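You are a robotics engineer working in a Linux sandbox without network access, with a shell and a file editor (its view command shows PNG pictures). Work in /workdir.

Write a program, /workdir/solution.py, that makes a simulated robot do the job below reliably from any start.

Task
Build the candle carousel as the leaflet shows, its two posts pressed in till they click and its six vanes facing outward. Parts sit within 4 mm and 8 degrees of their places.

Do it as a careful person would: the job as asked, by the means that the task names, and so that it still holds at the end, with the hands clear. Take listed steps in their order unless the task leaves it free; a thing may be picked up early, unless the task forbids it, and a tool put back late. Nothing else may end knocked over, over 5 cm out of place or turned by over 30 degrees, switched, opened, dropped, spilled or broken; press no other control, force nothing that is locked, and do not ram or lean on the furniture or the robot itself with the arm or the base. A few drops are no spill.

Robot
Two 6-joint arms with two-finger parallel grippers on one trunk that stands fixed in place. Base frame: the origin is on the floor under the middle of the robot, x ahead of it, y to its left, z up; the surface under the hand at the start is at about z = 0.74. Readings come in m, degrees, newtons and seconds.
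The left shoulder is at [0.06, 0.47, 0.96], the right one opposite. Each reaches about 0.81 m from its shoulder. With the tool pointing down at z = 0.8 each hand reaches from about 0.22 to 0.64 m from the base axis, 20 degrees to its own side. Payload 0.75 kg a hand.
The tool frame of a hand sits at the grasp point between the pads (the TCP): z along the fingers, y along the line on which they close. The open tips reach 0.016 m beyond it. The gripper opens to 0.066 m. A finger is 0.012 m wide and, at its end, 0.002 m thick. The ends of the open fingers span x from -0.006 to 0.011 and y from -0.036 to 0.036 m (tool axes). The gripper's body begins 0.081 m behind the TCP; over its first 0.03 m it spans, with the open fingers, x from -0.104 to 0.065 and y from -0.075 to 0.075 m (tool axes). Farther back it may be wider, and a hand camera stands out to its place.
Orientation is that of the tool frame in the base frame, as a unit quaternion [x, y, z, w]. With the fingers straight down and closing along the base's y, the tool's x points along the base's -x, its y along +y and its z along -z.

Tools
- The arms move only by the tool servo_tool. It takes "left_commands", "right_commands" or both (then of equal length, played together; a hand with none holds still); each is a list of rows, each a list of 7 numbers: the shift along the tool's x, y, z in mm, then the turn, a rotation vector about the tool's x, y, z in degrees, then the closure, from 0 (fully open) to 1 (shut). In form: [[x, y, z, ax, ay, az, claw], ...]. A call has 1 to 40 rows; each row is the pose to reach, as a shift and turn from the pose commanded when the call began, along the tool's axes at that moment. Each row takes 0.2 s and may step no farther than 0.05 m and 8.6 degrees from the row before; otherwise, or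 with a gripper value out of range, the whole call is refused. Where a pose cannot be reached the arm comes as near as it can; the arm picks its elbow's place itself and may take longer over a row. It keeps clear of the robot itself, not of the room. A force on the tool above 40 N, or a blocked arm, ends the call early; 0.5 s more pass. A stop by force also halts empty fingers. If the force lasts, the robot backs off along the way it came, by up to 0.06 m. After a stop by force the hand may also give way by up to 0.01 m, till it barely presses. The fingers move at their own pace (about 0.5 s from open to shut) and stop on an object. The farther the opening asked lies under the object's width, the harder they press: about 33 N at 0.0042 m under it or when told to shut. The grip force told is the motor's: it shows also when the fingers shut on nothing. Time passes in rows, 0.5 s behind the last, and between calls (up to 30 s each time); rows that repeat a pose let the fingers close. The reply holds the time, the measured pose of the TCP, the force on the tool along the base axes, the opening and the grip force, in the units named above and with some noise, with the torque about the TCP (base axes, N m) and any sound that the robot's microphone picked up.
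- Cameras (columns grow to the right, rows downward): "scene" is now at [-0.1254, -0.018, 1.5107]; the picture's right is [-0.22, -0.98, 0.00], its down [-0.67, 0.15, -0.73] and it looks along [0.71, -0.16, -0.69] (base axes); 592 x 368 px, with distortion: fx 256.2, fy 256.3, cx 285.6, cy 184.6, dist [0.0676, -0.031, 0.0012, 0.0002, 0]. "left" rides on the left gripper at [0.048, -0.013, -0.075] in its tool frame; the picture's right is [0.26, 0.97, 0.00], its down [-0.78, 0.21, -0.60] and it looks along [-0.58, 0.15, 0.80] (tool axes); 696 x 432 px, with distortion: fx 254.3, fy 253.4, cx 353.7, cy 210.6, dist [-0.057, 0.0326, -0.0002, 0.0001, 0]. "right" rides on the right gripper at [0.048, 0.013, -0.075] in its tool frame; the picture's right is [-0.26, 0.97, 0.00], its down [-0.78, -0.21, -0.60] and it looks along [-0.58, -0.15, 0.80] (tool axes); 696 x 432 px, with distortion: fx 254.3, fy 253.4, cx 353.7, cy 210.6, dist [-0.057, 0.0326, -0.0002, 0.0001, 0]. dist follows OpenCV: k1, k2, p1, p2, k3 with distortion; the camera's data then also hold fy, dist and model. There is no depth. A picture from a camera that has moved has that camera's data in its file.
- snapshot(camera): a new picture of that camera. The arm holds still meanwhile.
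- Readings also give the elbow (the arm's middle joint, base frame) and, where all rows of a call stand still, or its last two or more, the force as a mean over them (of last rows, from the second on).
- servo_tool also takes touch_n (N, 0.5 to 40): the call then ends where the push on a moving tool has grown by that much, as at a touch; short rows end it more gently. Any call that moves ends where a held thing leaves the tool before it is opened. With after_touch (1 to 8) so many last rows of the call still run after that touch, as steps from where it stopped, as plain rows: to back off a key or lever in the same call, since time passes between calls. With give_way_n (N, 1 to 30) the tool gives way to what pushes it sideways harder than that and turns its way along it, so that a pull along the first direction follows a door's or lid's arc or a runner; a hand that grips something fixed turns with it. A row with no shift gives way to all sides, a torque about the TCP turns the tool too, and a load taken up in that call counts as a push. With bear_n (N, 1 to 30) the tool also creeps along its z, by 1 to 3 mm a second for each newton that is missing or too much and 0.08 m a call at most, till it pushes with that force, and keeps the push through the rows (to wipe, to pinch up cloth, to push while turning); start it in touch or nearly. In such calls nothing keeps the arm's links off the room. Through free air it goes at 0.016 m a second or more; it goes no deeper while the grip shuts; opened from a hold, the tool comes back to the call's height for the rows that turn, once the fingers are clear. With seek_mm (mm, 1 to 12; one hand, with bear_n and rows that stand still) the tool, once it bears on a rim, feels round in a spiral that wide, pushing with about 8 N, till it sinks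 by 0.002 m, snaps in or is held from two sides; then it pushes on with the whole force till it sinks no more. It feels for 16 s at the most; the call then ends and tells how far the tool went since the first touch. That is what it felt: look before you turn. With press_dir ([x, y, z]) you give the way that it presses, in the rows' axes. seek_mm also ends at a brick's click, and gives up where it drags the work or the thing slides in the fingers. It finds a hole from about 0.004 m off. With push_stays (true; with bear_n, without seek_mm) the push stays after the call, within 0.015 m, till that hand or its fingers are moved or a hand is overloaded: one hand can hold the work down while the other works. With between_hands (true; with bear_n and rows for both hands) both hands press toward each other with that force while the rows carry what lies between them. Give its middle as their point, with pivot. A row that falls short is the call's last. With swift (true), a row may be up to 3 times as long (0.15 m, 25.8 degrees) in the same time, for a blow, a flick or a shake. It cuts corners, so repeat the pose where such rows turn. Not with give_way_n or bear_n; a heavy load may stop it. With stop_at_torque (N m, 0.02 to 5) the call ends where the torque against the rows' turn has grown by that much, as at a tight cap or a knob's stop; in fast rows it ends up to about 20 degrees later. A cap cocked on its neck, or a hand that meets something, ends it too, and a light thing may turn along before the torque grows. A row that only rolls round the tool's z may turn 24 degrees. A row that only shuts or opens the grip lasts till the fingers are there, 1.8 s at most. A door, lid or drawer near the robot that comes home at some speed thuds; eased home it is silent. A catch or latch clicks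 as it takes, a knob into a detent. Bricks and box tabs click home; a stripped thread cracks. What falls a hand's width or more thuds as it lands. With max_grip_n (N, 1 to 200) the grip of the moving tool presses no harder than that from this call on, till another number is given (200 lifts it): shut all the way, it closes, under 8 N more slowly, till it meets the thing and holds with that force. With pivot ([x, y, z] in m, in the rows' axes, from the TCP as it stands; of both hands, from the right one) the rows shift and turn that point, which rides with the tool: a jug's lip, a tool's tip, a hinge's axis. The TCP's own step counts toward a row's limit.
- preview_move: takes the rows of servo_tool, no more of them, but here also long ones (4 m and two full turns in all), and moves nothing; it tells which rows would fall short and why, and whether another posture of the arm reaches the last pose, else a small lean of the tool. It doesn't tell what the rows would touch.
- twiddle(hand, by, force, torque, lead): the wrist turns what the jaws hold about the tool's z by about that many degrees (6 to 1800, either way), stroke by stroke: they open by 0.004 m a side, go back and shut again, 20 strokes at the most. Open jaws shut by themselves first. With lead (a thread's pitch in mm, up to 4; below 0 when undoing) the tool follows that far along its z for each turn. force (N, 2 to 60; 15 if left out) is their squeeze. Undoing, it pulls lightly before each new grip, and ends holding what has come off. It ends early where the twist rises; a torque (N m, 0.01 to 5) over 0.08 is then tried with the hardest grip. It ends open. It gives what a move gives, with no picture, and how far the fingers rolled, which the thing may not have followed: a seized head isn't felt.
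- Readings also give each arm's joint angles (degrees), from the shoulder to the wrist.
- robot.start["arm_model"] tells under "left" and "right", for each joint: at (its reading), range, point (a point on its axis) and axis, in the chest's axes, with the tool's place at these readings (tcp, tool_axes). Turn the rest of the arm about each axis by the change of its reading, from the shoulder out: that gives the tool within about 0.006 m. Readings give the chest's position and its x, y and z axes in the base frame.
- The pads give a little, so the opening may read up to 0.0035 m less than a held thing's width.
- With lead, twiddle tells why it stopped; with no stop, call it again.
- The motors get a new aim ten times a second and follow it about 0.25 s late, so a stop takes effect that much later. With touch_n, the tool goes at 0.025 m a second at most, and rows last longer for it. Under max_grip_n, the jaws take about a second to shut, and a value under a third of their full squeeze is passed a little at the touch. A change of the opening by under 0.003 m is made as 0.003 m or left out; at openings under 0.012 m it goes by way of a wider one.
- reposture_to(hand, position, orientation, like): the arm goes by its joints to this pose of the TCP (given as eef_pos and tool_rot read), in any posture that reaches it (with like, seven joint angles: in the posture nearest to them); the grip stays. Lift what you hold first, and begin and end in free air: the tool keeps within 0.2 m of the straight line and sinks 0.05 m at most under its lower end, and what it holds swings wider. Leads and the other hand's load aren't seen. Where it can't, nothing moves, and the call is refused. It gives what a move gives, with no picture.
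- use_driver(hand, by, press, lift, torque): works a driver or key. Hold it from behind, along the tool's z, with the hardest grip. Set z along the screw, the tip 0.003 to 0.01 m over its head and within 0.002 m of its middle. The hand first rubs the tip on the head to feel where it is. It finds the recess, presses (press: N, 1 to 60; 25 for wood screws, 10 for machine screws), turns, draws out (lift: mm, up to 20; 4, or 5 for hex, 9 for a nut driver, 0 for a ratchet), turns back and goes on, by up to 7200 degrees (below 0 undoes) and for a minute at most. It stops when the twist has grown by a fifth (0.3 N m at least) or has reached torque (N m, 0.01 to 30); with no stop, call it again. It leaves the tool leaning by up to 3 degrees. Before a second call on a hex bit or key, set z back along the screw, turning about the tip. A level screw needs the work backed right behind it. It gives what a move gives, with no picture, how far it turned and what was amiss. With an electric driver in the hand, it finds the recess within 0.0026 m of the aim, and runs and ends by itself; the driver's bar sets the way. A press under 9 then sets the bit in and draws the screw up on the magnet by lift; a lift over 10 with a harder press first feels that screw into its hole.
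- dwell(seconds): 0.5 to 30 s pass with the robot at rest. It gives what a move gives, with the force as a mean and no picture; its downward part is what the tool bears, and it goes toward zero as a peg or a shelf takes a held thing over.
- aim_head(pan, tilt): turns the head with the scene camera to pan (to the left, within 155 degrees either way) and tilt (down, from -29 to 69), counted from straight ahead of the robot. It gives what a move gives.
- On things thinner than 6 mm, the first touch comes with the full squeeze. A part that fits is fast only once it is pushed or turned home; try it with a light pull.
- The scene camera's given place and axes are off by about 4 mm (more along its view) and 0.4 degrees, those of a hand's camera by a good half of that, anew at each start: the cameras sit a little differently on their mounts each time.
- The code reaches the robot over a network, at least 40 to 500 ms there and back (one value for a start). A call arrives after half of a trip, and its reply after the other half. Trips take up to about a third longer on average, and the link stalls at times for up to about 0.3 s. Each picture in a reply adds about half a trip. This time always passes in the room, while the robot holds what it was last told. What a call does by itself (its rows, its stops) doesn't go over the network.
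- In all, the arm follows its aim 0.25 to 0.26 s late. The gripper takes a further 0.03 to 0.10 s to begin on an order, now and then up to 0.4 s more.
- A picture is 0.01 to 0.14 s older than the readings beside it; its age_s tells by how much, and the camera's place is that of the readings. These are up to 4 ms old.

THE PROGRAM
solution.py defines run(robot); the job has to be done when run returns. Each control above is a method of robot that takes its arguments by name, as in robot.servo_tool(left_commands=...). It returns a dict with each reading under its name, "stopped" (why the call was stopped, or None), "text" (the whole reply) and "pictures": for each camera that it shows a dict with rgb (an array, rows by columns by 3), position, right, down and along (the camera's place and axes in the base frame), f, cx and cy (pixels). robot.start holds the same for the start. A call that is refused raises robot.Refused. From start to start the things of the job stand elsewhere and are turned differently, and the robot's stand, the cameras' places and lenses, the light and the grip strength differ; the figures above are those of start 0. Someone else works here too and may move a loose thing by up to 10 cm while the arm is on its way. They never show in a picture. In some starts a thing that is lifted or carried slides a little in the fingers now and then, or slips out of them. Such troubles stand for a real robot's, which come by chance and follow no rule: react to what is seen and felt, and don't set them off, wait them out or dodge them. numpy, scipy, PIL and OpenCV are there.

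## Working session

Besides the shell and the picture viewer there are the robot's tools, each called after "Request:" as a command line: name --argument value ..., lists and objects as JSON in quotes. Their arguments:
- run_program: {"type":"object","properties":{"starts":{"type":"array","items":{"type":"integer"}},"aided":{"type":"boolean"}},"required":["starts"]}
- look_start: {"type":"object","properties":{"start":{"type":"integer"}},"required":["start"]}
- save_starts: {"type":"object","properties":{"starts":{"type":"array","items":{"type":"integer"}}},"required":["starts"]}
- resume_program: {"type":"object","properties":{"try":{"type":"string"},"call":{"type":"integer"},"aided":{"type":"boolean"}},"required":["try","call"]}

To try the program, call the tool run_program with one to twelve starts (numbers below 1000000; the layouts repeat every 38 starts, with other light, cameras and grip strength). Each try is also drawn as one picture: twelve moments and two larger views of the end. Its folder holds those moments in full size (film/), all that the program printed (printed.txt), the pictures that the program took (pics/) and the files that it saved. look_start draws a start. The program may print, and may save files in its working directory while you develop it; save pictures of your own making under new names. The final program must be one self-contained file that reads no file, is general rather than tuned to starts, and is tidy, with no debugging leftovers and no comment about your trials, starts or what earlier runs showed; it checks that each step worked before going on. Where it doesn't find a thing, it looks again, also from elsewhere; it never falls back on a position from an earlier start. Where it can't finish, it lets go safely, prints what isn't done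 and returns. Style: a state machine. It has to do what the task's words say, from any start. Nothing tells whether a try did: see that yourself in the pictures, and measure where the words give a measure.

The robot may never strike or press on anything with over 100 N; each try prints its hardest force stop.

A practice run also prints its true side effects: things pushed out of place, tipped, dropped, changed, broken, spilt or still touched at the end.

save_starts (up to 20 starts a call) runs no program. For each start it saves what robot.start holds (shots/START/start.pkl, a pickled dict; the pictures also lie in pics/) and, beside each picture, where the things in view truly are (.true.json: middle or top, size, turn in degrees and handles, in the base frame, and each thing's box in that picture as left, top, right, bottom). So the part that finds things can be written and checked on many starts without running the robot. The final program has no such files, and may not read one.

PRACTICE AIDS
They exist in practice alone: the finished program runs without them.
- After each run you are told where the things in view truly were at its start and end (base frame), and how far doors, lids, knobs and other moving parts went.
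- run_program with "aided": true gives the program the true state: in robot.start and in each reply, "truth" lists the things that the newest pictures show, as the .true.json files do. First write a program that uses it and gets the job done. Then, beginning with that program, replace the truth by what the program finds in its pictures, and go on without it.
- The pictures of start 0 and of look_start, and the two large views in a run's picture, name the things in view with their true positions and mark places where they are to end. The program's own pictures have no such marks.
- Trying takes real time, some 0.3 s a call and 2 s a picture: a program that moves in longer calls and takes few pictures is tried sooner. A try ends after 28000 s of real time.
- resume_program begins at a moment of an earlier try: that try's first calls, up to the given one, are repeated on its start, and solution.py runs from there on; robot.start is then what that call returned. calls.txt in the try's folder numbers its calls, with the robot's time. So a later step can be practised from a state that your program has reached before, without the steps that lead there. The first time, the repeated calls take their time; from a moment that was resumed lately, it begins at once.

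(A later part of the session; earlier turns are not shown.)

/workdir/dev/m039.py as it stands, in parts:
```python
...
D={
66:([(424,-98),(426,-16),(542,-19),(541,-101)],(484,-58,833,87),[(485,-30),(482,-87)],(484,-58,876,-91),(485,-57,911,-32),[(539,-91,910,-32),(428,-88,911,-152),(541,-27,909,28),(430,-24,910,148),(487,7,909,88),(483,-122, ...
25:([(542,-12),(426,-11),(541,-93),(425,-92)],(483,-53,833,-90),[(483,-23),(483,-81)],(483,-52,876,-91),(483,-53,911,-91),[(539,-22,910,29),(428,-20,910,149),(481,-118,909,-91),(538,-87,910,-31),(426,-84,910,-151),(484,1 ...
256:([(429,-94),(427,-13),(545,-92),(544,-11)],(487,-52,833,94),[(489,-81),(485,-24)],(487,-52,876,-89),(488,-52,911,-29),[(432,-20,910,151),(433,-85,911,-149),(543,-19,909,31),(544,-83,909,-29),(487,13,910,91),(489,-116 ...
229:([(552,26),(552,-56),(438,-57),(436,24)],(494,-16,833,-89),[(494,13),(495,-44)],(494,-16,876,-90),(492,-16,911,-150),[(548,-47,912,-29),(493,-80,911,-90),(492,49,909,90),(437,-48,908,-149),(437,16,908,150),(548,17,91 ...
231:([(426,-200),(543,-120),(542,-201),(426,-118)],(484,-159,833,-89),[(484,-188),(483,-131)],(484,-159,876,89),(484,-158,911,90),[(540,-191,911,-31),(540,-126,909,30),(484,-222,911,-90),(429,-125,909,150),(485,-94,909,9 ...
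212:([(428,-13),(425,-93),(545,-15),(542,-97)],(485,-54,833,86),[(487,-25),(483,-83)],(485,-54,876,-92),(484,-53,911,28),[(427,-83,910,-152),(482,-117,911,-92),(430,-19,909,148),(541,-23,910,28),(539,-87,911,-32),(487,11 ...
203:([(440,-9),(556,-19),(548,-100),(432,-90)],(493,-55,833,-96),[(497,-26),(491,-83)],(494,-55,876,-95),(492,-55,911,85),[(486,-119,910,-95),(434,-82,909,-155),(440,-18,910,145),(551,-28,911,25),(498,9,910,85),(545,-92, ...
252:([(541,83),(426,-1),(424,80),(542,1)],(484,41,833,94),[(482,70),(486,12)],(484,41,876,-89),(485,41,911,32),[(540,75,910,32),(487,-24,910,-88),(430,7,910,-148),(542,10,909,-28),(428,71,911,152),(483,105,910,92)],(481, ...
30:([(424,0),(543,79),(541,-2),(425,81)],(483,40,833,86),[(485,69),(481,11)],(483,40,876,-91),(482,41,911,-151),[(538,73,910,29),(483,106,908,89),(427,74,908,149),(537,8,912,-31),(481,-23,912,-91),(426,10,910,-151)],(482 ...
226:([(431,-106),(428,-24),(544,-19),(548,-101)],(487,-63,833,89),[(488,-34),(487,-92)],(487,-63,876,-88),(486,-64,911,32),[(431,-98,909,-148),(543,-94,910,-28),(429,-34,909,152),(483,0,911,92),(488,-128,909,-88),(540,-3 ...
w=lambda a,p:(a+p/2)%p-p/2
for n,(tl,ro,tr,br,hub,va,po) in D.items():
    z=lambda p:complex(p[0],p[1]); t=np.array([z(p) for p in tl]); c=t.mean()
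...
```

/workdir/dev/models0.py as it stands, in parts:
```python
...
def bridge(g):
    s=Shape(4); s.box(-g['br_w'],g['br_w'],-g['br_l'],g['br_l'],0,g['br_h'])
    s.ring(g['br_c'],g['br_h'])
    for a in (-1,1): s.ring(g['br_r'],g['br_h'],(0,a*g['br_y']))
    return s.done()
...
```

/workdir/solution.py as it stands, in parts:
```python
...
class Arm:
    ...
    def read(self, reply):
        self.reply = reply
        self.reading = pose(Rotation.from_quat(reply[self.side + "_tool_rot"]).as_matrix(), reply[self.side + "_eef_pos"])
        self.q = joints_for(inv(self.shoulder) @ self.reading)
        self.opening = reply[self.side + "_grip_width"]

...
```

Request:
run_program --starts '[66,25,256,229,231,212,203,252,30,226]' --aided false

```text
start 66: the program ran to its end; ended at 2468 s after 1371 calls; force stops 0; side effects: none; picture: runs/039_start66/film.png
truly, at the start (base frame, m): red tealight middle [0.33, 0.037, 0.757], turned 24.0 degrees; red tealight middle [0.352, 0.104, 0.757], turned 74.0 degrees; red tealight middle [0.408, 0.2, 0.757], turned -63.0 degrees; red tealight middle [0.335, 0.297, 0.756], turned -53.0 degrees; carousel rotor middle [0.44, 0.291, 0.829], turned 4.0 degrees; little tree middle [0.58, 0.157, 0.784], turned -90.0 degrees; little tree middle [0.58, 0.107, 0.784], turned -90.0 degrees; bridge bar middle [0.59, -0.283, 0.765], turned -90.0 degrees; vane hub middle [0.495, 0.117, 0.768], turned -90.0 degrees; carousel vane middle [0.406, -0.21, 0.761], turned 4.0 degrees; carousel vane middle [0.316, -0.135, 0.761], turned 103.0 degrees; carousel vane middle [0.377, -0.39, 0.752], turned -101.0 degrees; carousel vane middle [0.688, -0.329, 0.761], turned -96.0 degrees; carousel vane middle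 [0.441, -0.426, 0.756], turned -129.0 degrees; carousel vane middle [0.486, -0.338, 0.767], turned 0.0 degrees; carousel post middle [0.58, 0.262, 0.817], turned -90.0 degrees
truly, at the end (base frame, m): red tealight middle [0.424, -0.098, 0.77], turned 11.0 degrees; red tealight middle [0.426, -0.016, 0.77], turned 61.0 degrees; red tealight middle [0.542, -0.019, 0.77], turned 179.0 degrees; red tealight middle [0.541, -0.101, 0.77], turned -155.0 degrees; carousel rotor middle [0.484, -0.058, 0.833], turned 87.0 degrees; little tree middle [0.485, -0.03, 0.798], turned -162.0 degrees; little tree middle [0.482, -0.087, 0.798], turned 52.0 degrees; bridge bar middle [0.484, -0.058, 0.876], turned -91.0 degrees; vane hub middle [0.485, -0.057, 0.911], turned -32.0 degrees; carousel vane middle [0.539, -0.091, 0.91], turned -32.0 degrees; carousel vane middle [0.428, -0.088, 0.911], turned -152.0 degrees; carousel vane middle [0.541, -0.027, 0.909], turned 28.0 degrees; carousel vane middle [0.43, -0.024, 0.91], turned 148.0 degrees; carousel vane middle [0.487, 0.007, 0.909], turned 88.0 degrees; carousel vane middle [0.483, -0.122, 0.911], turned -92.0 degrees; carousel post middle [0.485, 0.013, 0.819], turned -91.0 degrees
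build_in: the left arm is at the end of its reach
build_in: a post does not find its way in
build_in: a vane does not find its way in
The carousel is built.

start 25: the program ran to its end; ended at 2190 s after 1226 calls; force stops 0; side effects: none; picture: runs/039_start25/film.png
truly, at the start (base frame, m): red tealight middle [0.338, 0.299, 0.755], turned -57.0 degrees; red tealight middle [0.345, 0.098, 0.757], turned -64.0 degrees; red tealight middle [0.31, 0.229, 0.757], turned 101.0 degrees; red tealight middle [0.315, 0.017, 0.757], turned -171.0 degrees; carousel rotor middle [0.484, 0.275, 0.829], turned 69.0 degrees; little tree middle [0.58, 0.157, 0.784], turned -90.0 degrees; little tree middle [0.58, 0.107, 0.784], turned -90.0 degrees; bridge bar middle [0.59, -0.283, 0.765], turned -90.0 degrees; vane hub middle [0.495, 0.117, 0.768], turned -90.0 degrees; carousel vane middle [0.33, -0.124, 0.761], turned 99.0 degrees; carousel vane middle [0.371, -0.273, 0.767], turned 0.0 degrees; carousel vane middle [0.371, -0.338, 0.767], turned 0.0 degrees; carousel vane middle [0.501, -0.232, 0.761], turned -117.0 degrees; carousel vane middle [0.424, -0.416, 0.754], turned 9.0 degrees; carousel vane middle [0.53, -0.384, 0.761], turned -147.0 degrees; carousel post middle [0.58, 0.262, 0.817], turned -90.0 degrees
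truly, at the end (base frame, m): red tealight middle [0.542, -0.012, 0.77], turned 145.0 degrees; red tealight middle [0.426, -0.011, 0.77], turned -78.0 degrees; red tealight middle [0.541, -0.093, 0.77], turned 46.0 degrees; red tealight middle [0.425, -0.092, 0.77], turned 171.0 degrees; carousel rotor middle [0.483, -0.053, 0.833], turned -90.0 degrees; little tree middle [0.483, -0.023, 0.798], turned -113.0 degrees; little tree middle [0.483, -0.081, 0.798], turned -23.0 degrees; bridge bar middle [0.483, -0.052, 0.876], turned -91.0 degrees; vane hub middle [0.483, -0.053, 0.911], turned -91.0 degrees; carousel vane middle [0.539, -0.022, 0.91], turned 29.0 degrees; carousel vane middle [0.428, -0.02, 0.91], turned 149.0 degrees; carousel vane middle [0.481, -0.118, 0.909], turned -91.0 degrees; carousel vane middle [0.538, -0.087, 0.91], turned -31.0 degrees; carousel vane middle [0.426, -0.084, 0.91], turned -151.0 degrees; carousel vane middle [0.484, 0.011, 0.911], turned 89.0 degrees; carousel post middle [0.484, 0.02, 0.819], turned -89.0 degrees
build_in: something is in the left hand's way
build_in: the left arm is at the end of its reach
The carousel is built.

start 256: the program ran to its end; ended at 2344 s after 1271 calls; force stops 0; side effects: none; picture: runs/039_start256/film.png
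truly, at the start (base frame, m): red tealight middle [0.33, 0.037, 0.757], turned 24.0 degrees; red tealight middle [0.352, 0.104, 0.757], turned 74.0 degrees; red tealight middle [0.408, 0.2, 0.757], turned -63.0 degrees; red tealight middle [0.335, 0.297, 0.756], turned -53.0 degrees; carousel rotor middle [0.44, 0.291, 0.829], turned 4.0 degrees; little tree middle [0.58, 0.157, 0.784], turned -90.0 degrees; little tree middle [0.58, 0.107, 0.784], turned -90.0 degrees; bridge bar middle [0.59, -0.283, 0.765], turned -90.0 degrees; vane hub middle [0.495, 0.117, 0.768], turned -90.0 degrees; carousel vane middle [0.406, -0.21, 0.761], turned 4.0 degrees; carousel vane middle [0.316, -0.135, 0.761], turned 103.0 degrees; carousel vane middle [0.377, -0.39, 0.752], turned -101.0 degrees; carousel vane middle [0.688, -0.329, 0.761], turned -96.0 degrees; carousel vane middle [0.44, -0.426, 0.756], turned -129.0 degrees; carousel vane middle [0.486, -0.338, 0.767], turned 0.0 degrees; carousel post middle [0.58, 0.262, 0.817], turned -90.0 degrees
truly, at the end (base frame, m): red tealight middle [0.429, -0.094, 0.77], turned 12.0 degrees; red tealight middle [0.427, -0.013, 0.77], turned 57.0 degrees; red tealight middle [0.545, -0.092, 0.77], turned -62.0 degrees; red tealight middle [0.544, -0.011, 0.77], turned 167.0 degrees; carousel rotor middle [0.487, -0.052, 0.833], turned 94.0 degrees; little tree middle [0.489, -0.081, 0.798], turned 51.0 degrees; little tree middle [0.485, -0.024, 0.798], turned -155.0 degrees; bridge bar middle [0.487, -0.052, 0.876], turned -89.0 degrees; vane hub middle [0.488, -0.052, 0.911], turned -29.0 degrees; carousel vane middle [0.432, -0.02, 0.91], turned 151.0 degrees; carousel vane middle [0.433, -0.085, 0.911], turned -149.0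 degrees; carousel vane middle [0.543, -0.019, 0.909], turned 31.0 degrees; carousel vane middle [0.544, -0.083, 0.909], turned -29.0 degrees; carousel vane middle [0.487, 0.013, 0.91], turned 91.0 degrees; carousel vane middle [0.489, -0.116, 0.91], turned -89.0 degrees; carousel post middle [0.485, 0.02, 0.819], turned -119.0 degrees
build_in: a post sticks on its way in
build_in: a tree sticks on its way in
fetch: a vane is not where it was
deliver: the fingers missed a vane
The carousel is built.

start 229: the program ran to its end; ended at 2974 s after 1692 calls; force stops 0; side effects: none; picture: runs/039_start229/film.png
truly, at the start (base frame, m): red tealight middle [0.48, 0.177, 0.757], turned 83.0 degrees; red tealight middle [0.335, 0.319, 0.757], turned 109.0 degrees; red tealight middle [0.498, 0.362, 0.748], turned -93.0 degrees; red tealight middle [0.408, 0.168, 0.757], turned 31.0 degrees; carousel rotor middle [0.417, 0.259, 0.829], turned 91.0 degrees; little tree middle [0.58, 0.207, 0.784], turned -90.0 degrees; little tree middle [0.58, 0.157, 0.784], turned -90.0 degrees; bridge bar middle [0.59, -0.233, 0.765], turned -90.0 degrees; vane hub middle [0.684, 0.276, 0.768], turned -57.0 degrees; carousel vane middle [0.425, -0.215, 0.771], turned 6.0 degrees; carousel vane middle [0.332, -0.251, 0.76], turned -163.0 degrees; carousel vane middle [0.365, -0.049, 0.761], turned -91.0 degrees; carousel vane middle [0.491, -0.405, 0.754], turned -144.0 degrees; carousel vane middle [0.313, -0.009, 0.761], turned -95.0 degrees; carousel vane middle [0.298, -0.352, 0.762], turned 155.0 degrees; carousel post middle [0.58, 0.312, 0.817], turned -90.0 degrees
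truly, at the end (base frame, m): red tealight middle [0.552, 0.026, 0.77], turned -7.0 degrees; red tealight middle [0.552, -0.056, 0.77], turned 57.0 degrees; red tealight middle [0.438, -0.057, 0.77], turned -103.0 degrees; red tealight middle [0.436, 0.024, 0.77], turned 20.0 degrees; carousel rotor middle [0.494, -0.016, 0.833], turned -89.0 degrees; little tree middle [0.494, 0.013, 0.798], turned -138.0 degrees; little tree middle [0.495, -0.044, 0.798], turned 1.0 degrees; bridge bar middle [0.494, -0.016, 0.876], turned -90.0 degrees; vane hub middle [0.492, -0.016, 0.911], turned -150.0 degrees; carousel vane middle [0.548, -0.047, 0.912], turned -29.0 degrees; carousel vane middle [0.493, -0.08, 0.911], turned -90.0 degrees; carousel vane middle [0.492, 0.049, 0.909], turned 90.0 degrees; carousel vane middle [0.437, -0.048, 0.908], turned -149.0 degrees; carousel vane middle [0.437, 0.016, 0.908], turned 150.0 degrees; carousel vane middle [0.548, 0.017, 0.912], turned 30.0 degrees; carousel post middle [0.494, 0.056, 0.819], turned -119.0 degrees
build_in: a tealight does not find its way in
build_in: a tealight does not find its way in
fetch: the right hand does not get to a rotor
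build_in: a bridge does not find its way in
build_in: a vane does not sit in its place
fetch: a vane is not where it was
The carousel is built.

start 231: the program ran to its end; ended at 2523 s after 1402 calls; force stops 0; side effects: none; picture: runs/039_start231/film.png
truly, at the start (base frame, m): red tealight middle [0.326, -0.09, 0.757], turned 85.0 degrees; red tealight middle [0.323, 0.116, 0.757], turned -141.0 degrees; red tealight middle [0.42, 0.106, 0.757], turned -95.0 degrees; red tealight middle [0.321, -0.026, 0.757], turned -140.0 degrees; carousel rotor middle [0.472, 0.234, 0.814], turned -33.0 degrees; little tree middle [0.58, 0.057, 0.784], turned -90.0 degrees; little tree middle [0.58, 0.007, 0.784], turned -90.0 degrees; bridge bar middle [0.59, -0.383, 0.765], turned -90.0 degrees; vane hub middle [0.495, 0.017, 0.768], turned -90.0 degrees; carousel vane middle [0.392, -0.33, 0.761], turned 123.0 degrees; carousel vane middle [0.341, -0.222, 0.761], turned -128.0 degrees; carousel vane middle [0.322, -0.383, 0.764], turned -64.0 degrees; carousel vane middle [0.689, -0.439, 0.761], turned -71.0 degrees; carousel vane middle [0.332, -0.507, 0.755], turned 33.0 degrees; carousel vane middle [0.513, -0.462, 0.761], turned -143.0 degrees; carousel post middle [0.58, 0.162, 0.817], turned -90.0 degrees
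truly, at the end (base frame, m): red tealight middle [0.426, -0.2, 0.77], turned 54.0 degrees; red tealight middle [0.543, -0.12, 0.77], turned -174.0 degrees; red tealight middle [0.542, -0.201, 0.77], turned 169.0 degrees; red tealight middle [0.426, -0.118, 0.77], turned -153.0 degrees; carousel rotor middle [0.484, -0.159, 0.833], turned -89.0 degrees; little tree middle [0.484, -0.188, 0.798], turned -132.0 degrees; little tree middle [0.483, -0.131, 0.798], turned 129.0 degrees; bridge bar middle [0.484, -0.159, 0.876], turned 89.0 degrees; vane hub middle [0.484, -0.158, 0.911], turned 90.0 degrees; carousel vane middle [0.54, -0.191, 0.911], turned -31.0 degrees; carousel vane middle [0.54, -0.126, 0.909], turned 30.0 degrees; carousel vane middle [0.484, -0.222, 0.911], turned -90.0 degrees; carousel vane middle [0.429, -0.125, 0.909], turned 150.0 degrees; carousel vane middle [0.485, -0.094, 0.909], turned 90.0 degrees; carousel vane middle [0.428, -0.19, 0.911], turned -150.0 degrees; carousel post middle [0.483, -0.232, 0.819], turned -169.0 degrees
fetch: a tealight is not where it was
build_in: a post does not find its way in
click: a post did not click
build_in: a bridge does not find its way in
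build_in: the right arm was stopped: stopped in row 12 (right hand): the held thing left the tool; the commanded pose is now the measured one
mend: a hub slipped from the fingers
build_in: a vane does not find its way in
The carousel is built.

start 212: the program ran to its end; ended at 2516 s after 1340 calls; force stops 0; side effects: none; picture: runs/039_start212/film.png
truly, at the start (base frame, m): red tealight middle [0.389, 0.117, 0.757], turned -99.0 degrees; red tealight middle [0.397, 0.23, 0.757], turned -77.0 degrees; red tealight middle [0.313, 0.13, 0.757], turned -11.0 degrees; red tealight middle [0.383, 0.311, 0.748], turned 163.0 degrees; carousel rotor middle [0.501, 0.277, 0.829], turned 15.0 degrees; little tree middle [0.58, 0.157, 0.784], turned -90.0 degrees; little tree middle [0.58, 0.107, 0.784], turned -90.0 degrees; bridge bar middle [0.59, -0.283, 0.765], turned -90.0 degrees; vane hub middle [0.505, 0.103, 0.768], turned -9.0 degrees; carousel vane middle [0.329, 0.007, 0.761], turned 16.0 degrees; carousel vane middle [0.399, -0.205, 0.761], turned -45.0 degrees; carousel vane middle [0.31, -0.419, 0.752], turned 155.0 degrees; carousel vane middle [0.486, -0.208, 0.767], turned 0.0 degrees; carousel vane middle [0.402, -0.407, 0.754], turned -101.0 degrees; carousel vane middle [0.527, -0.309, 0.761], turned -51.0 degrees; carousel post middle [0.58, 0.262, 0.817], turned -90.0 degrees
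truly, at the end (base frame, m): red tealight middle [0.428, -0.013, 0.77], turned -100.0 degrees; red tealight middle [0.425, -0.093, 0.77], turned 143.0 degrees; red tealight middle [0.545, -0.015, 0.77], turned -43.0 degrees; red tealight middle [0.542, -0.097, 0.77], turned 178.0 degrees; carousel rotor middle [0.485, -0.054, 0.833], turned 86.0 degrees; little tree middle [0.487, -0.025, 0.798], turned -42.0 degrees; little tree middle [0.483, -0.083, 0.798], turned -33.0 degrees; bridge bar middle [0.485, -0.054, 0.876], turned -92.0 degrees; vane hub middle [0.484, -0.053, 0.911], turned 28.0 degrees; carousel vane middle [0.427, -0.083, 0.91], turned -152.0 degrees; carousel vane middle [0.482, -0.117, 0.911], turned -92.0 degrees; carousel vane middle [0.43, -0.019, 0.909], turned 148.0 degrees; carousel vane middle [0.541, -0.023, 0.91], turned 28.0 degrees; carousel vane middle [0.539, -0.087, 0.911], turned -32.0 degrees; carousel vane middle [0.487, 0.011, 0.909], turned 88.0 degrees; carousel post middle [0.488, 0.017, 0.819], turned -91.0 degrees
build_in: a tree does not find its way in
The carousel is built.

start 203: the program ran to its end; ended at 2372 s after 1403 calls; force stops 0; side effects: none; picture: runs/039_start203/film.png
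truly, at the start (base frame, m): red tealight middle [0.321, -0.038, 0.757], turned -94.0 degrees; red tealight middle [0.321, 0.304, 0.753], turned 110.0 degrees; red tealight middle [0.325, 0.036, 0.757], turned -23.0 degrees; red tealight middle [0.333, -0.1, 0.757], turned 145.0 degrees; carousel rotor middle [0.449, 0.284, 0.829], turned -162.0 degrees; little tree middle [0.58, 0.157, 0.784], turned -90.0 degrees; little tree middle [0.58, 0.107, 0.784], turned -90.0 degrees; bridge bar middle [0.59, -0.283, 0.765], turned -90.0 degrees; vane hub middle [0.441, 0.149, 0.768], turned 67.0 degrees; carousel vane middle [0.327, -0.243, 0.759], turned 166.0 degrees; carousel vane middle [0.285, -0.412, 0.747], turned -75.0 degrees; carousel vane middle [0.367, -0.382, 0.759], turned 144.0 degrees; carousel vane middle [0.486, -0.208, 0.767], turned 0.0 degrees; carousel vane middle [0.498, -0.34, 0.761], turned -155.0 degrees; carousel vane middle [0.48, -0.428, 0.749], turned -26.0 degrees; carousel post middle [0.58, 0.262, 0.817], turned -90.0 degrees
truly, at the end (base frame, m): red tealight middle [0.44, -0.009, 0.77], turned -123.0 degrees; red tealight middle [0.556, -0.019, 0.77], turned -34.0 degrees; red tealight middle [0.548, -0.1, 0.77], turned -50.0 degrees; red tealight middle [0.432, -0.09, 0.77], turned 124.0 degrees; carousel rotor middle [0.493, -0.055, 0.833], turned -96.0 degrees; little tree middle [0.497, -0.026, 0.798], turned 177.0 degrees; little tree middle [0.491, -0.083, 0.798], turned 32.0 degrees; bridge bar middle [0.494, -0.055, 0.876], turned -95.0 degrees; vane hub middle [0.492, -0.055, 0.911], turned 85.0 degrees; carousel vane middle [0.486, -0.119, 0.91], turned -95.0 degrees; carousel vane middle [0.434, -0.082, 0.909],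 turned -155.0 degrees; carousel vane middle [0.44, -0.018, 0.91], turned 145.0 degrees; carousel vane middle [0.551, -0.028, 0.911], turned 25.0 degrees; carousel vane middle [0.498, 0.009, 0.91], turned 85.0 degrees; carousel vane middle [0.545, -0.092, 0.91], turned -35.0 degrees; carousel post middle [0.501, 0.018, 0.819], turned -92.0 degrees
click: a post did not click
click: a post did not click
build_in: a bridge does not find its way in
build_in: the left arm was stopped: stopped in row 6 (left hand): the held thing left the tool; the commanded pose is now the measured one
mend: a hub slipped from the fingers
build_in: a vane does not find its way in
The carousel is built.

start 252: the program ran to its end; ended at 2586 s after 1416 calls; force stops 0; side effects: none; picture: runs/039_start252/film.png
truly, at the start (base frame, m): red tealight middle [0.3, 0.069, 0.757], turned -64.0 degrees; red tealight middle [0.311, -0.046, 0.757], turned 91.0 degrees; red tealight middle [0.386, 0.308, 0.757], turned -82.0 degrees; red tealight middle [0.394, 0.385, 0.757], turned -106.0 degrees; carousel rotor middle [0.488, 0.438, 0.814], turned -76.0 degrees; little tree middle [0.58, 0.257, 0.784], turned -90.0 degrees; little tree middle [0.58, 0.207, 0.784], turned -90.0 degrees; bridge bar middle [0.59, -0.183, 0.765], turned -90.0 degrees; vane hub middle [0.454, 0.217, 0.768], turned 4.0 degrees; carousel vane middle [0.393, -0.117, 0.761], turned 141.0 degrees; carousel vane middle [0.514, -0.321, 0.756], turned -118.0 degrees; carousel vane middle [0.34, -0.28, 0.761], turned -5.0 degrees; carousel vane middle [0.409, -0.329, 0.75], turned 140.0 degrees; carousel vane middle [0.53, -0.086, 0.761], turned -23.0 degrees; carousel vane middle [0.387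, -0.221, 0.759], turned 121.0 degrees; carousel post middle [0.58, 0.362, 0.817], turned -90.0 degrees
truly, at the end (base frame, m): red tealight middle [0.541, 0.083, 0.77], turned -87.0 degrees; red tealight middle [0.426, -0.001, 0.77], turned 81.0 degrees; red tealight middle [0.424, 0.08, 0.77], turned -102.0 degrees; red tealight middle [0.542, 0.001, 0.77], turned 123.0 degrees; carousel rotor middle [0.484, 0.041, 0.833], turned 94.0 degrees; little tree middle [0.482, 0.07, 0.798], turned -125.0 degrees; little tree middle [0.486, 0.012, 0.798], turned -15.0 degrees; bridge bar middle [0.484, 0.041, 0.876], turned -89.0 degrees; vane hub middle [0.485, 0.041, 0.911], turned 32.0 degrees; carousel vane middle [0.54, 0.075, 0.91], turned 32.0 degrees; carousel vane middle [0.487, -0.024, 0.91], turned -88.0 degrees; carousel vane middle [0.43, 0.007, 0.91], turned -148.0 degrees; carousel vane middle [0.542, 0.01, 0.909], turned -28.0 degrees; carousel vane middle [0.428, 0.071, 0.911], turned 152.0 degrees; carousel vane middle [0.483, 0.105, 0.91], turned 92.0 degrees; carousel post middle [0.481, 0.113, 0.819], turned -118.0 degrees
click: a post did not click
The carousel is built.

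start 30: the program ran to its end; ended at 2472 s after 1321 calls; force stops 0; side effects: none; picture: runs/039_start30/film.png
truly, at the start (base frame, m): red tealight middle [0.328, 0.133, 0.757], turned -143.0 degrees; red tealight middle [0.302, 0.202, 0.757], turned -71.0 degrees; red tealight middle [0.343, 0.407, 0.753], turned -159.0 degrees; red tealight middle [0.33, 0.021, 0.757], turned -39.0 degrees; carousel rotor middle [0.464, 0.383, 0.829], turned 0.0 degrees; little tree middle [0.58, 0.257, 0.784], turned -90.0 degrees; little tree middle [0.58, 0.207, 0.784], turned -90.0 degrees; bridge bar middle [0.59, -0.183, 0.765], turned -90.0 degrees; vane hub middle [0.438, 0.225, 0.768], turned -163.0 degrees; carousel vane middle [0.35, -0.1, 0.76], turned -33.0 degrees; carousel vane middle [0.292, -0.163, 0.755], turned 14.0 degrees; carousel vane middle [0.496, -0.252, 0.77], turned 170.0 degrees; carousel vane middle [0.618, -0.317, 0.753], turned -5.0 degrees; carousel vane middle [0.442, -0.162, 0.763], turned -76.0 degrees; carousel vane middle [0.433, -0.317, 0.756], turned -176.0 degrees; carousel post middle [0.58, 0.362, 0.817], turned -90.0 degrees
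truly, at the end (base frame, m): red tealight middle [0.424, 0.0, 0.77], turned -149.0 degrees; red tealight middle [0.543, 0.079, 0.77], turned -45.0 degrees; red tealight middle [0.541, -0.002, 0.77], turned 3.0 degrees; red tealight middle [0.425, 0.081, 0.77], turned -28.0 degrees; carousel rotor middle [0.483, 0.04, 0.833], turned 86.0 degrees; little tree middle [0.485, 0.069, 0.798], turned -152.0 degrees; little tree middle [0.481, 0.011, 0.798], turned -14.0 degrees; bridge bar middle [0.483, 0.04, 0.876], turned -91.0 degrees; vane hub middle [0.482, 0.041, 0.911], turned -151.0 degrees; carousel vane middle [0.538, 0.073, 0.91], turned 29.0 degrees; carousel vane middle [0.483, 0.106, 0.908], turned 89.0 degrees; carousel vane middle [0.427, 0.074, 0.908], turned 149.0 degrees; carousel vane middle [0.537, 0.008, 0.912], turned -31.0 degrees; carousel vane middle [0.481, -0.023, 0.912], turned -91.0 degrees; carousel vane middle [0.426, 0.01, 0.91], turned -151.0 degrees; carousel post middle [0.482, -0.032, 0.819], turned 135.0 degrees
fetch: a tealight is not where it was
build_in: a tealight sticks on its way in
build_in: the left arm was stopped: stopped in row 9 (left hand): the held thing left the tool; the commanded pose is now the measured one
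mend: a tealight slipped from the fingers
build_in: a bridge does not find its way in
build_in: a bridge does not find its way in
The carousel is built.

start 226: the program ran to its end; ended at 2861 s after 1483 calls; force stops 0; side effects: none; picture: runs/039_start226/film.png
truly, at the start (base frame, m): red tealight middle [0.333, -0.104, 0.757], turned -159.0 degrees; red tealight middle [0.314, 0.023, 0.757], turned -106.0 degrees; red tealight middle [0.316, 0.15, 0.757], turned 57.0 degrees; red tealight middle [0.402, 0.132, 0.757], turned -90.0 degrees; carousel rotor middle [0.475, 0.232, 0.829], turned -90.0 degrees; little tree middle [0.58, 0.157, 0.784], turned -90.0 degrees; little tree middle [0.58, 0.107, 0.784], turned -90.0 degrees; bridge bar middle [0.59, -0.283, 0.765], turned -90.0 degrees; vane hub middle [0.495, 0.117, 0.768], turned -90.0 degrees; carousel vane middle [0.371, -0.208, 0.767], turned 0.0 degrees; carousel vane middle [0.371, -0.273, 0.767], turned 0.0 degrees; carousel vane middle [0.424, -0.333, 0.771], turned -3.0 degrees; carousel vane middle [0.486, -0.208, 0.767], turned 0.0 degrees; carousel vane middle [0.468, -0.294, 0.765], turned 163.0 degrees; carousel vane middle [0.334, -0.418, 0.754], turned -1.0 degrees; carousel post middle [0.58, 0.262, 0.817], turned -90.0 degrees
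truly, at the end (base frame, m): red tealight middle [0.431, -0.106, 0.77], turned -169.0 degrees; red tealight middle [0.428, -0.024, 0.77], turned -123.0 degrees; red tealight middle [0.544, -0.019, 0.77], turned 44.0 degrees; red tealight middle [0.548, -0.101, 0.77], turned -145.0 degrees; carousel rotor middle [0.487, -0.063, 0.833], turned 89.0 degrees; little tree middle [0.488, -0.034, 0.798], turned -142.0 degrees; little tree middle [0.487, -0.092, 0.798], turned 13.0 degrees; bridge bar middle [0.487, -0.063, 0.876], turned -88.0 degrees; vane hub middle [0.486, -0.064, 0.911], turned 32.0 degrees; carousel vane middle [0.431, -0.098, 0.909], turned -148.0 degrees; carousel vane middle [0.543, -0.094, 0.91], turned -28.0 degrees; carousel vane middle [0.429, -0.034, 0.909], turned 152.0 degrees; carousel vane middle [0.483, 0.0, 0.911], turned 92.0 degrees; carousel vane middle [0.488, -0.128, 0.909], turned -88.0 degrees; carousel vane middle [0.54, -0.03, 0.911], turned 32.0 degrees; carousel post middle [0.485, 0.009, 0.819], turned -116.0 degrees
build_in: the right arm was stopped: stopped in row 11 (right hand): the held thing left the tool; the commanded pose is now the measured one
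mend: a bridge slipped from the fingers
fetch: a vane is not where it was
build_in: a vane does not find its way in
build_in: a vane does not find its way in
build_in: the place for a vane has moved
build_in: the place for a vane has moved
The carousel is built.
```

```bash
cd /workdir; cmp solution.py dev/final_035.py && cmp solution.py runs/039_start66/solution.py && echo "same as run"
python - <<'EOF'
s=open('dev/m034.py').read(); a=s.index('D={'); b=s.index('w=lambda')
D='''D={
66:([(424,-98),(426,-16),(542,-19),(541,-101)],(484,-58,833,87),[(485,-30),(482,-87)],(484,-58,876,-91),(485,-57,911,-32),[(539,-91,910,-32),(428,-88,911,-152),(541,-27,909,28),(430,-24,910,148),(487,7,909,88),(483,-122,911,-92)],(485,13)),
25:([(542,-12),(426,-11),(541,-93),(425,-92)],(483,-53,833,-90),[(483,-23),(483,-81)],(483,-52,876,-91),(483,-53,911,-91),[(539,-22,910,29),(428,-20,910,149),(481,-118,909,-91),(538,-87,910,-31),(426,-84,910,-151),(484,11,911,89)],(484,20)),
256:([(429,-94),(427,-13),(545,-92),(544,-11)],(487,-52,833,94),[(489,-81),(485,-24)],(487,-52,876,-89),(488,-52,911,-29),[(432,-20,910,151),(433,-85,911,-149),(543,-19,909,31),(544,-83,909,-29),(487,13,910,91),(489,-116,910,-89)],(485,20)),
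229:([(552,26),(552,-56),(438,-57),(436,24)],(494,-16,833,-89),[(494,13),(495,-44)],(494,-16,876,-90),(492,-16,911,-150),[(548,-47,912,-29),(493,-80,911,-90),(492,49,909,90),(437,-48,908,-149),(437,16,908,150),(548,17,912,30)],(494,56)),
231:([(426,-200),(543,-120),(542,-201),(426,-118)],(484,-159,833,-89),[(484,-188),(483,-131)],(484,-159,876,89),(484,-158,911,90),[(540,-191,911,-31),(540,-126,909,30),(484,-222,911,-90),(429,-125,909,150),(485,-94,909,90),(428,-190,911,-150)],(483,-232)),
212:([(428,-13),(425,-93),(545,-15),(542,-97)],(485,-54,833,86),[(487,-25),(483,-83)],(485,-54,876,-92),(484,-53,911,28),[(427,-83,910,-152),(482,-117,911,-92),(430,-19,909,148),(541,-23,910,28),(539,-87,911,-32),(487,11,909,88)],(488,17)),
203:([(440,-9),(556,-19),(548,-100),(432,-90)],(493,-55,833,-96),[(497,-26),(491,-83)],(494,-55,876,-95),(492,-55,911,85),[(486,-119,910,-95),(434,-82,909,-155),(440,-18,910,145),(551,-28,911,25),(498,9,910,85),(545,-92,910,-35)],(501,18)),
252:([(541,83),(426,-1),(424,80),(542,1)],(484,41,833,94),[(482,70),(486,12)],(484,41,876,-89),(485,41,911,32),[(540,75,910,32),(487,-24,910,-88),(430,7,910,-148),(542,10,909,-28),(428,71,911,152),(483,105,910,92)],(481,113)),
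30:([(424,0),(543,79),(541,-2),(425,81)],(483,40,833,86),[(485,69),(481,11)],(483,40,876,-91),(482,41,911,-151),[(538,73,910,29),(483,106,908,89),(427,74,908,149),(537,8,912,-31),(481,-23,912,-91),(426,10,910,-151)],(482,-32)),
226:([(431,-106),(428,-24),(544,-19),(548,-101)],(487,-63,833,89),[(488,-34),(487,-92)],(487,-63,876,-88),(486,-64,911,32),[(431,-98,909,-148),(543,-94,910,-28),(429,-34,909,152),(483,0,911,92),(488,-128,909,-88),(540,-30,911,32)],(485,9))}
'''
open('dev/m039.py','w').write(s[:a]+D+s[b:])
EOF
python dev/m039.py
```

```text
same as run
  66 base moved  3.3mm -1.3deg | mm: tea 0.9 post 0.5 rotor 0.9 tree 1.2 bridge 0.9 hub 2.3 vane 2.7 | deg: rotor -1.7 bridge  0.3 hub -0.7 vane 0.7 seats 6
  25 base moved  6.9mm -0.6deg | mm: tea 0.2 post 0.2 rotor 1.1 tree 0.8 bridge 0.5 hub 1.1 vane 2.7 | deg: rotor  0.6 bridge -0.4 hub -0.4 vane 0.4 seats 6
 256 base moved  8.3mm  1.0deg | mm: tea 0.5 post 0.5 rotor 0.9 tree 2.3 bridge 0.9 hub 1.8 vane 2.4 | deg: rotor  3.0 bridge -0.0 hub -0.0 vane 0.0 seats 6
 229 base moved 16.4mm  0.7deg | mm: tea 1.1 post 0.5 rotor 0.6 tree 0.8 bridge 0.6 hub 2.5 vane 3.3 | deg: rotor  0.3 bridge -0.7 hub -0.7 vane 0.7 seats 6
 231 base moved  4.6mm -0.6deg | mm: tea 0.9 post 0.5 rotor 0.8 tree 1.6 bridge 0.8 hub 1.8 vane 2.4 | deg: rotor  1.6 bridge -0.4 hub  0.6 vane 0.6 seats 6
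 212 base moved  6.1mm -1.7deg | mm: tea 1.0 post 1.0 rotor 0.5 tree 1.3 bridge 0.5 hub 1.8 vane 2.4 | deg: rotor -2.3 bridge -0.3 hub -0.3 vane 0.3 seats 6
 203 base moved 14.4mm -5.2deg | mm: tea 0.6 post 0.9 rotor 1.1 tree 0.5 bridge 0.5 hub 2.1 vane 2.3 | deg: rotor -0.8 bridge  0.2 hub  0.2 vane 0.2 seats 6
 252 base moved  3.5mm  1.2deg | mm: tea 0.8 post 0.8 rotor 0.8 tree 2.2 bridge 0.8 hub 1.8 vane 2.6 | deg: rotor  2.8 bridge -0.2 hub  0.8 vane 0.8 seats 6
  30 base moved  4.1mm -1.0deg | mm: tea 1.1 post 0.5 rotor 0.6 tree 1.8 bridge 0.6 hub 2.0 vane 3.3 | deg: rotor -3.0 bridge  0.0 hub  0.0 vane 0.0 seats 6
 226 base moved  9.0mm  2.5deg | mm: tea 0.7 post 0.5 rotor 0.9 tree 2.1 bridge 0.9 hub 2.3 vane 3.0 | deg: rotor -3.5 bridge -0.5 hub -0.5 vane 0.5 seats 6
```

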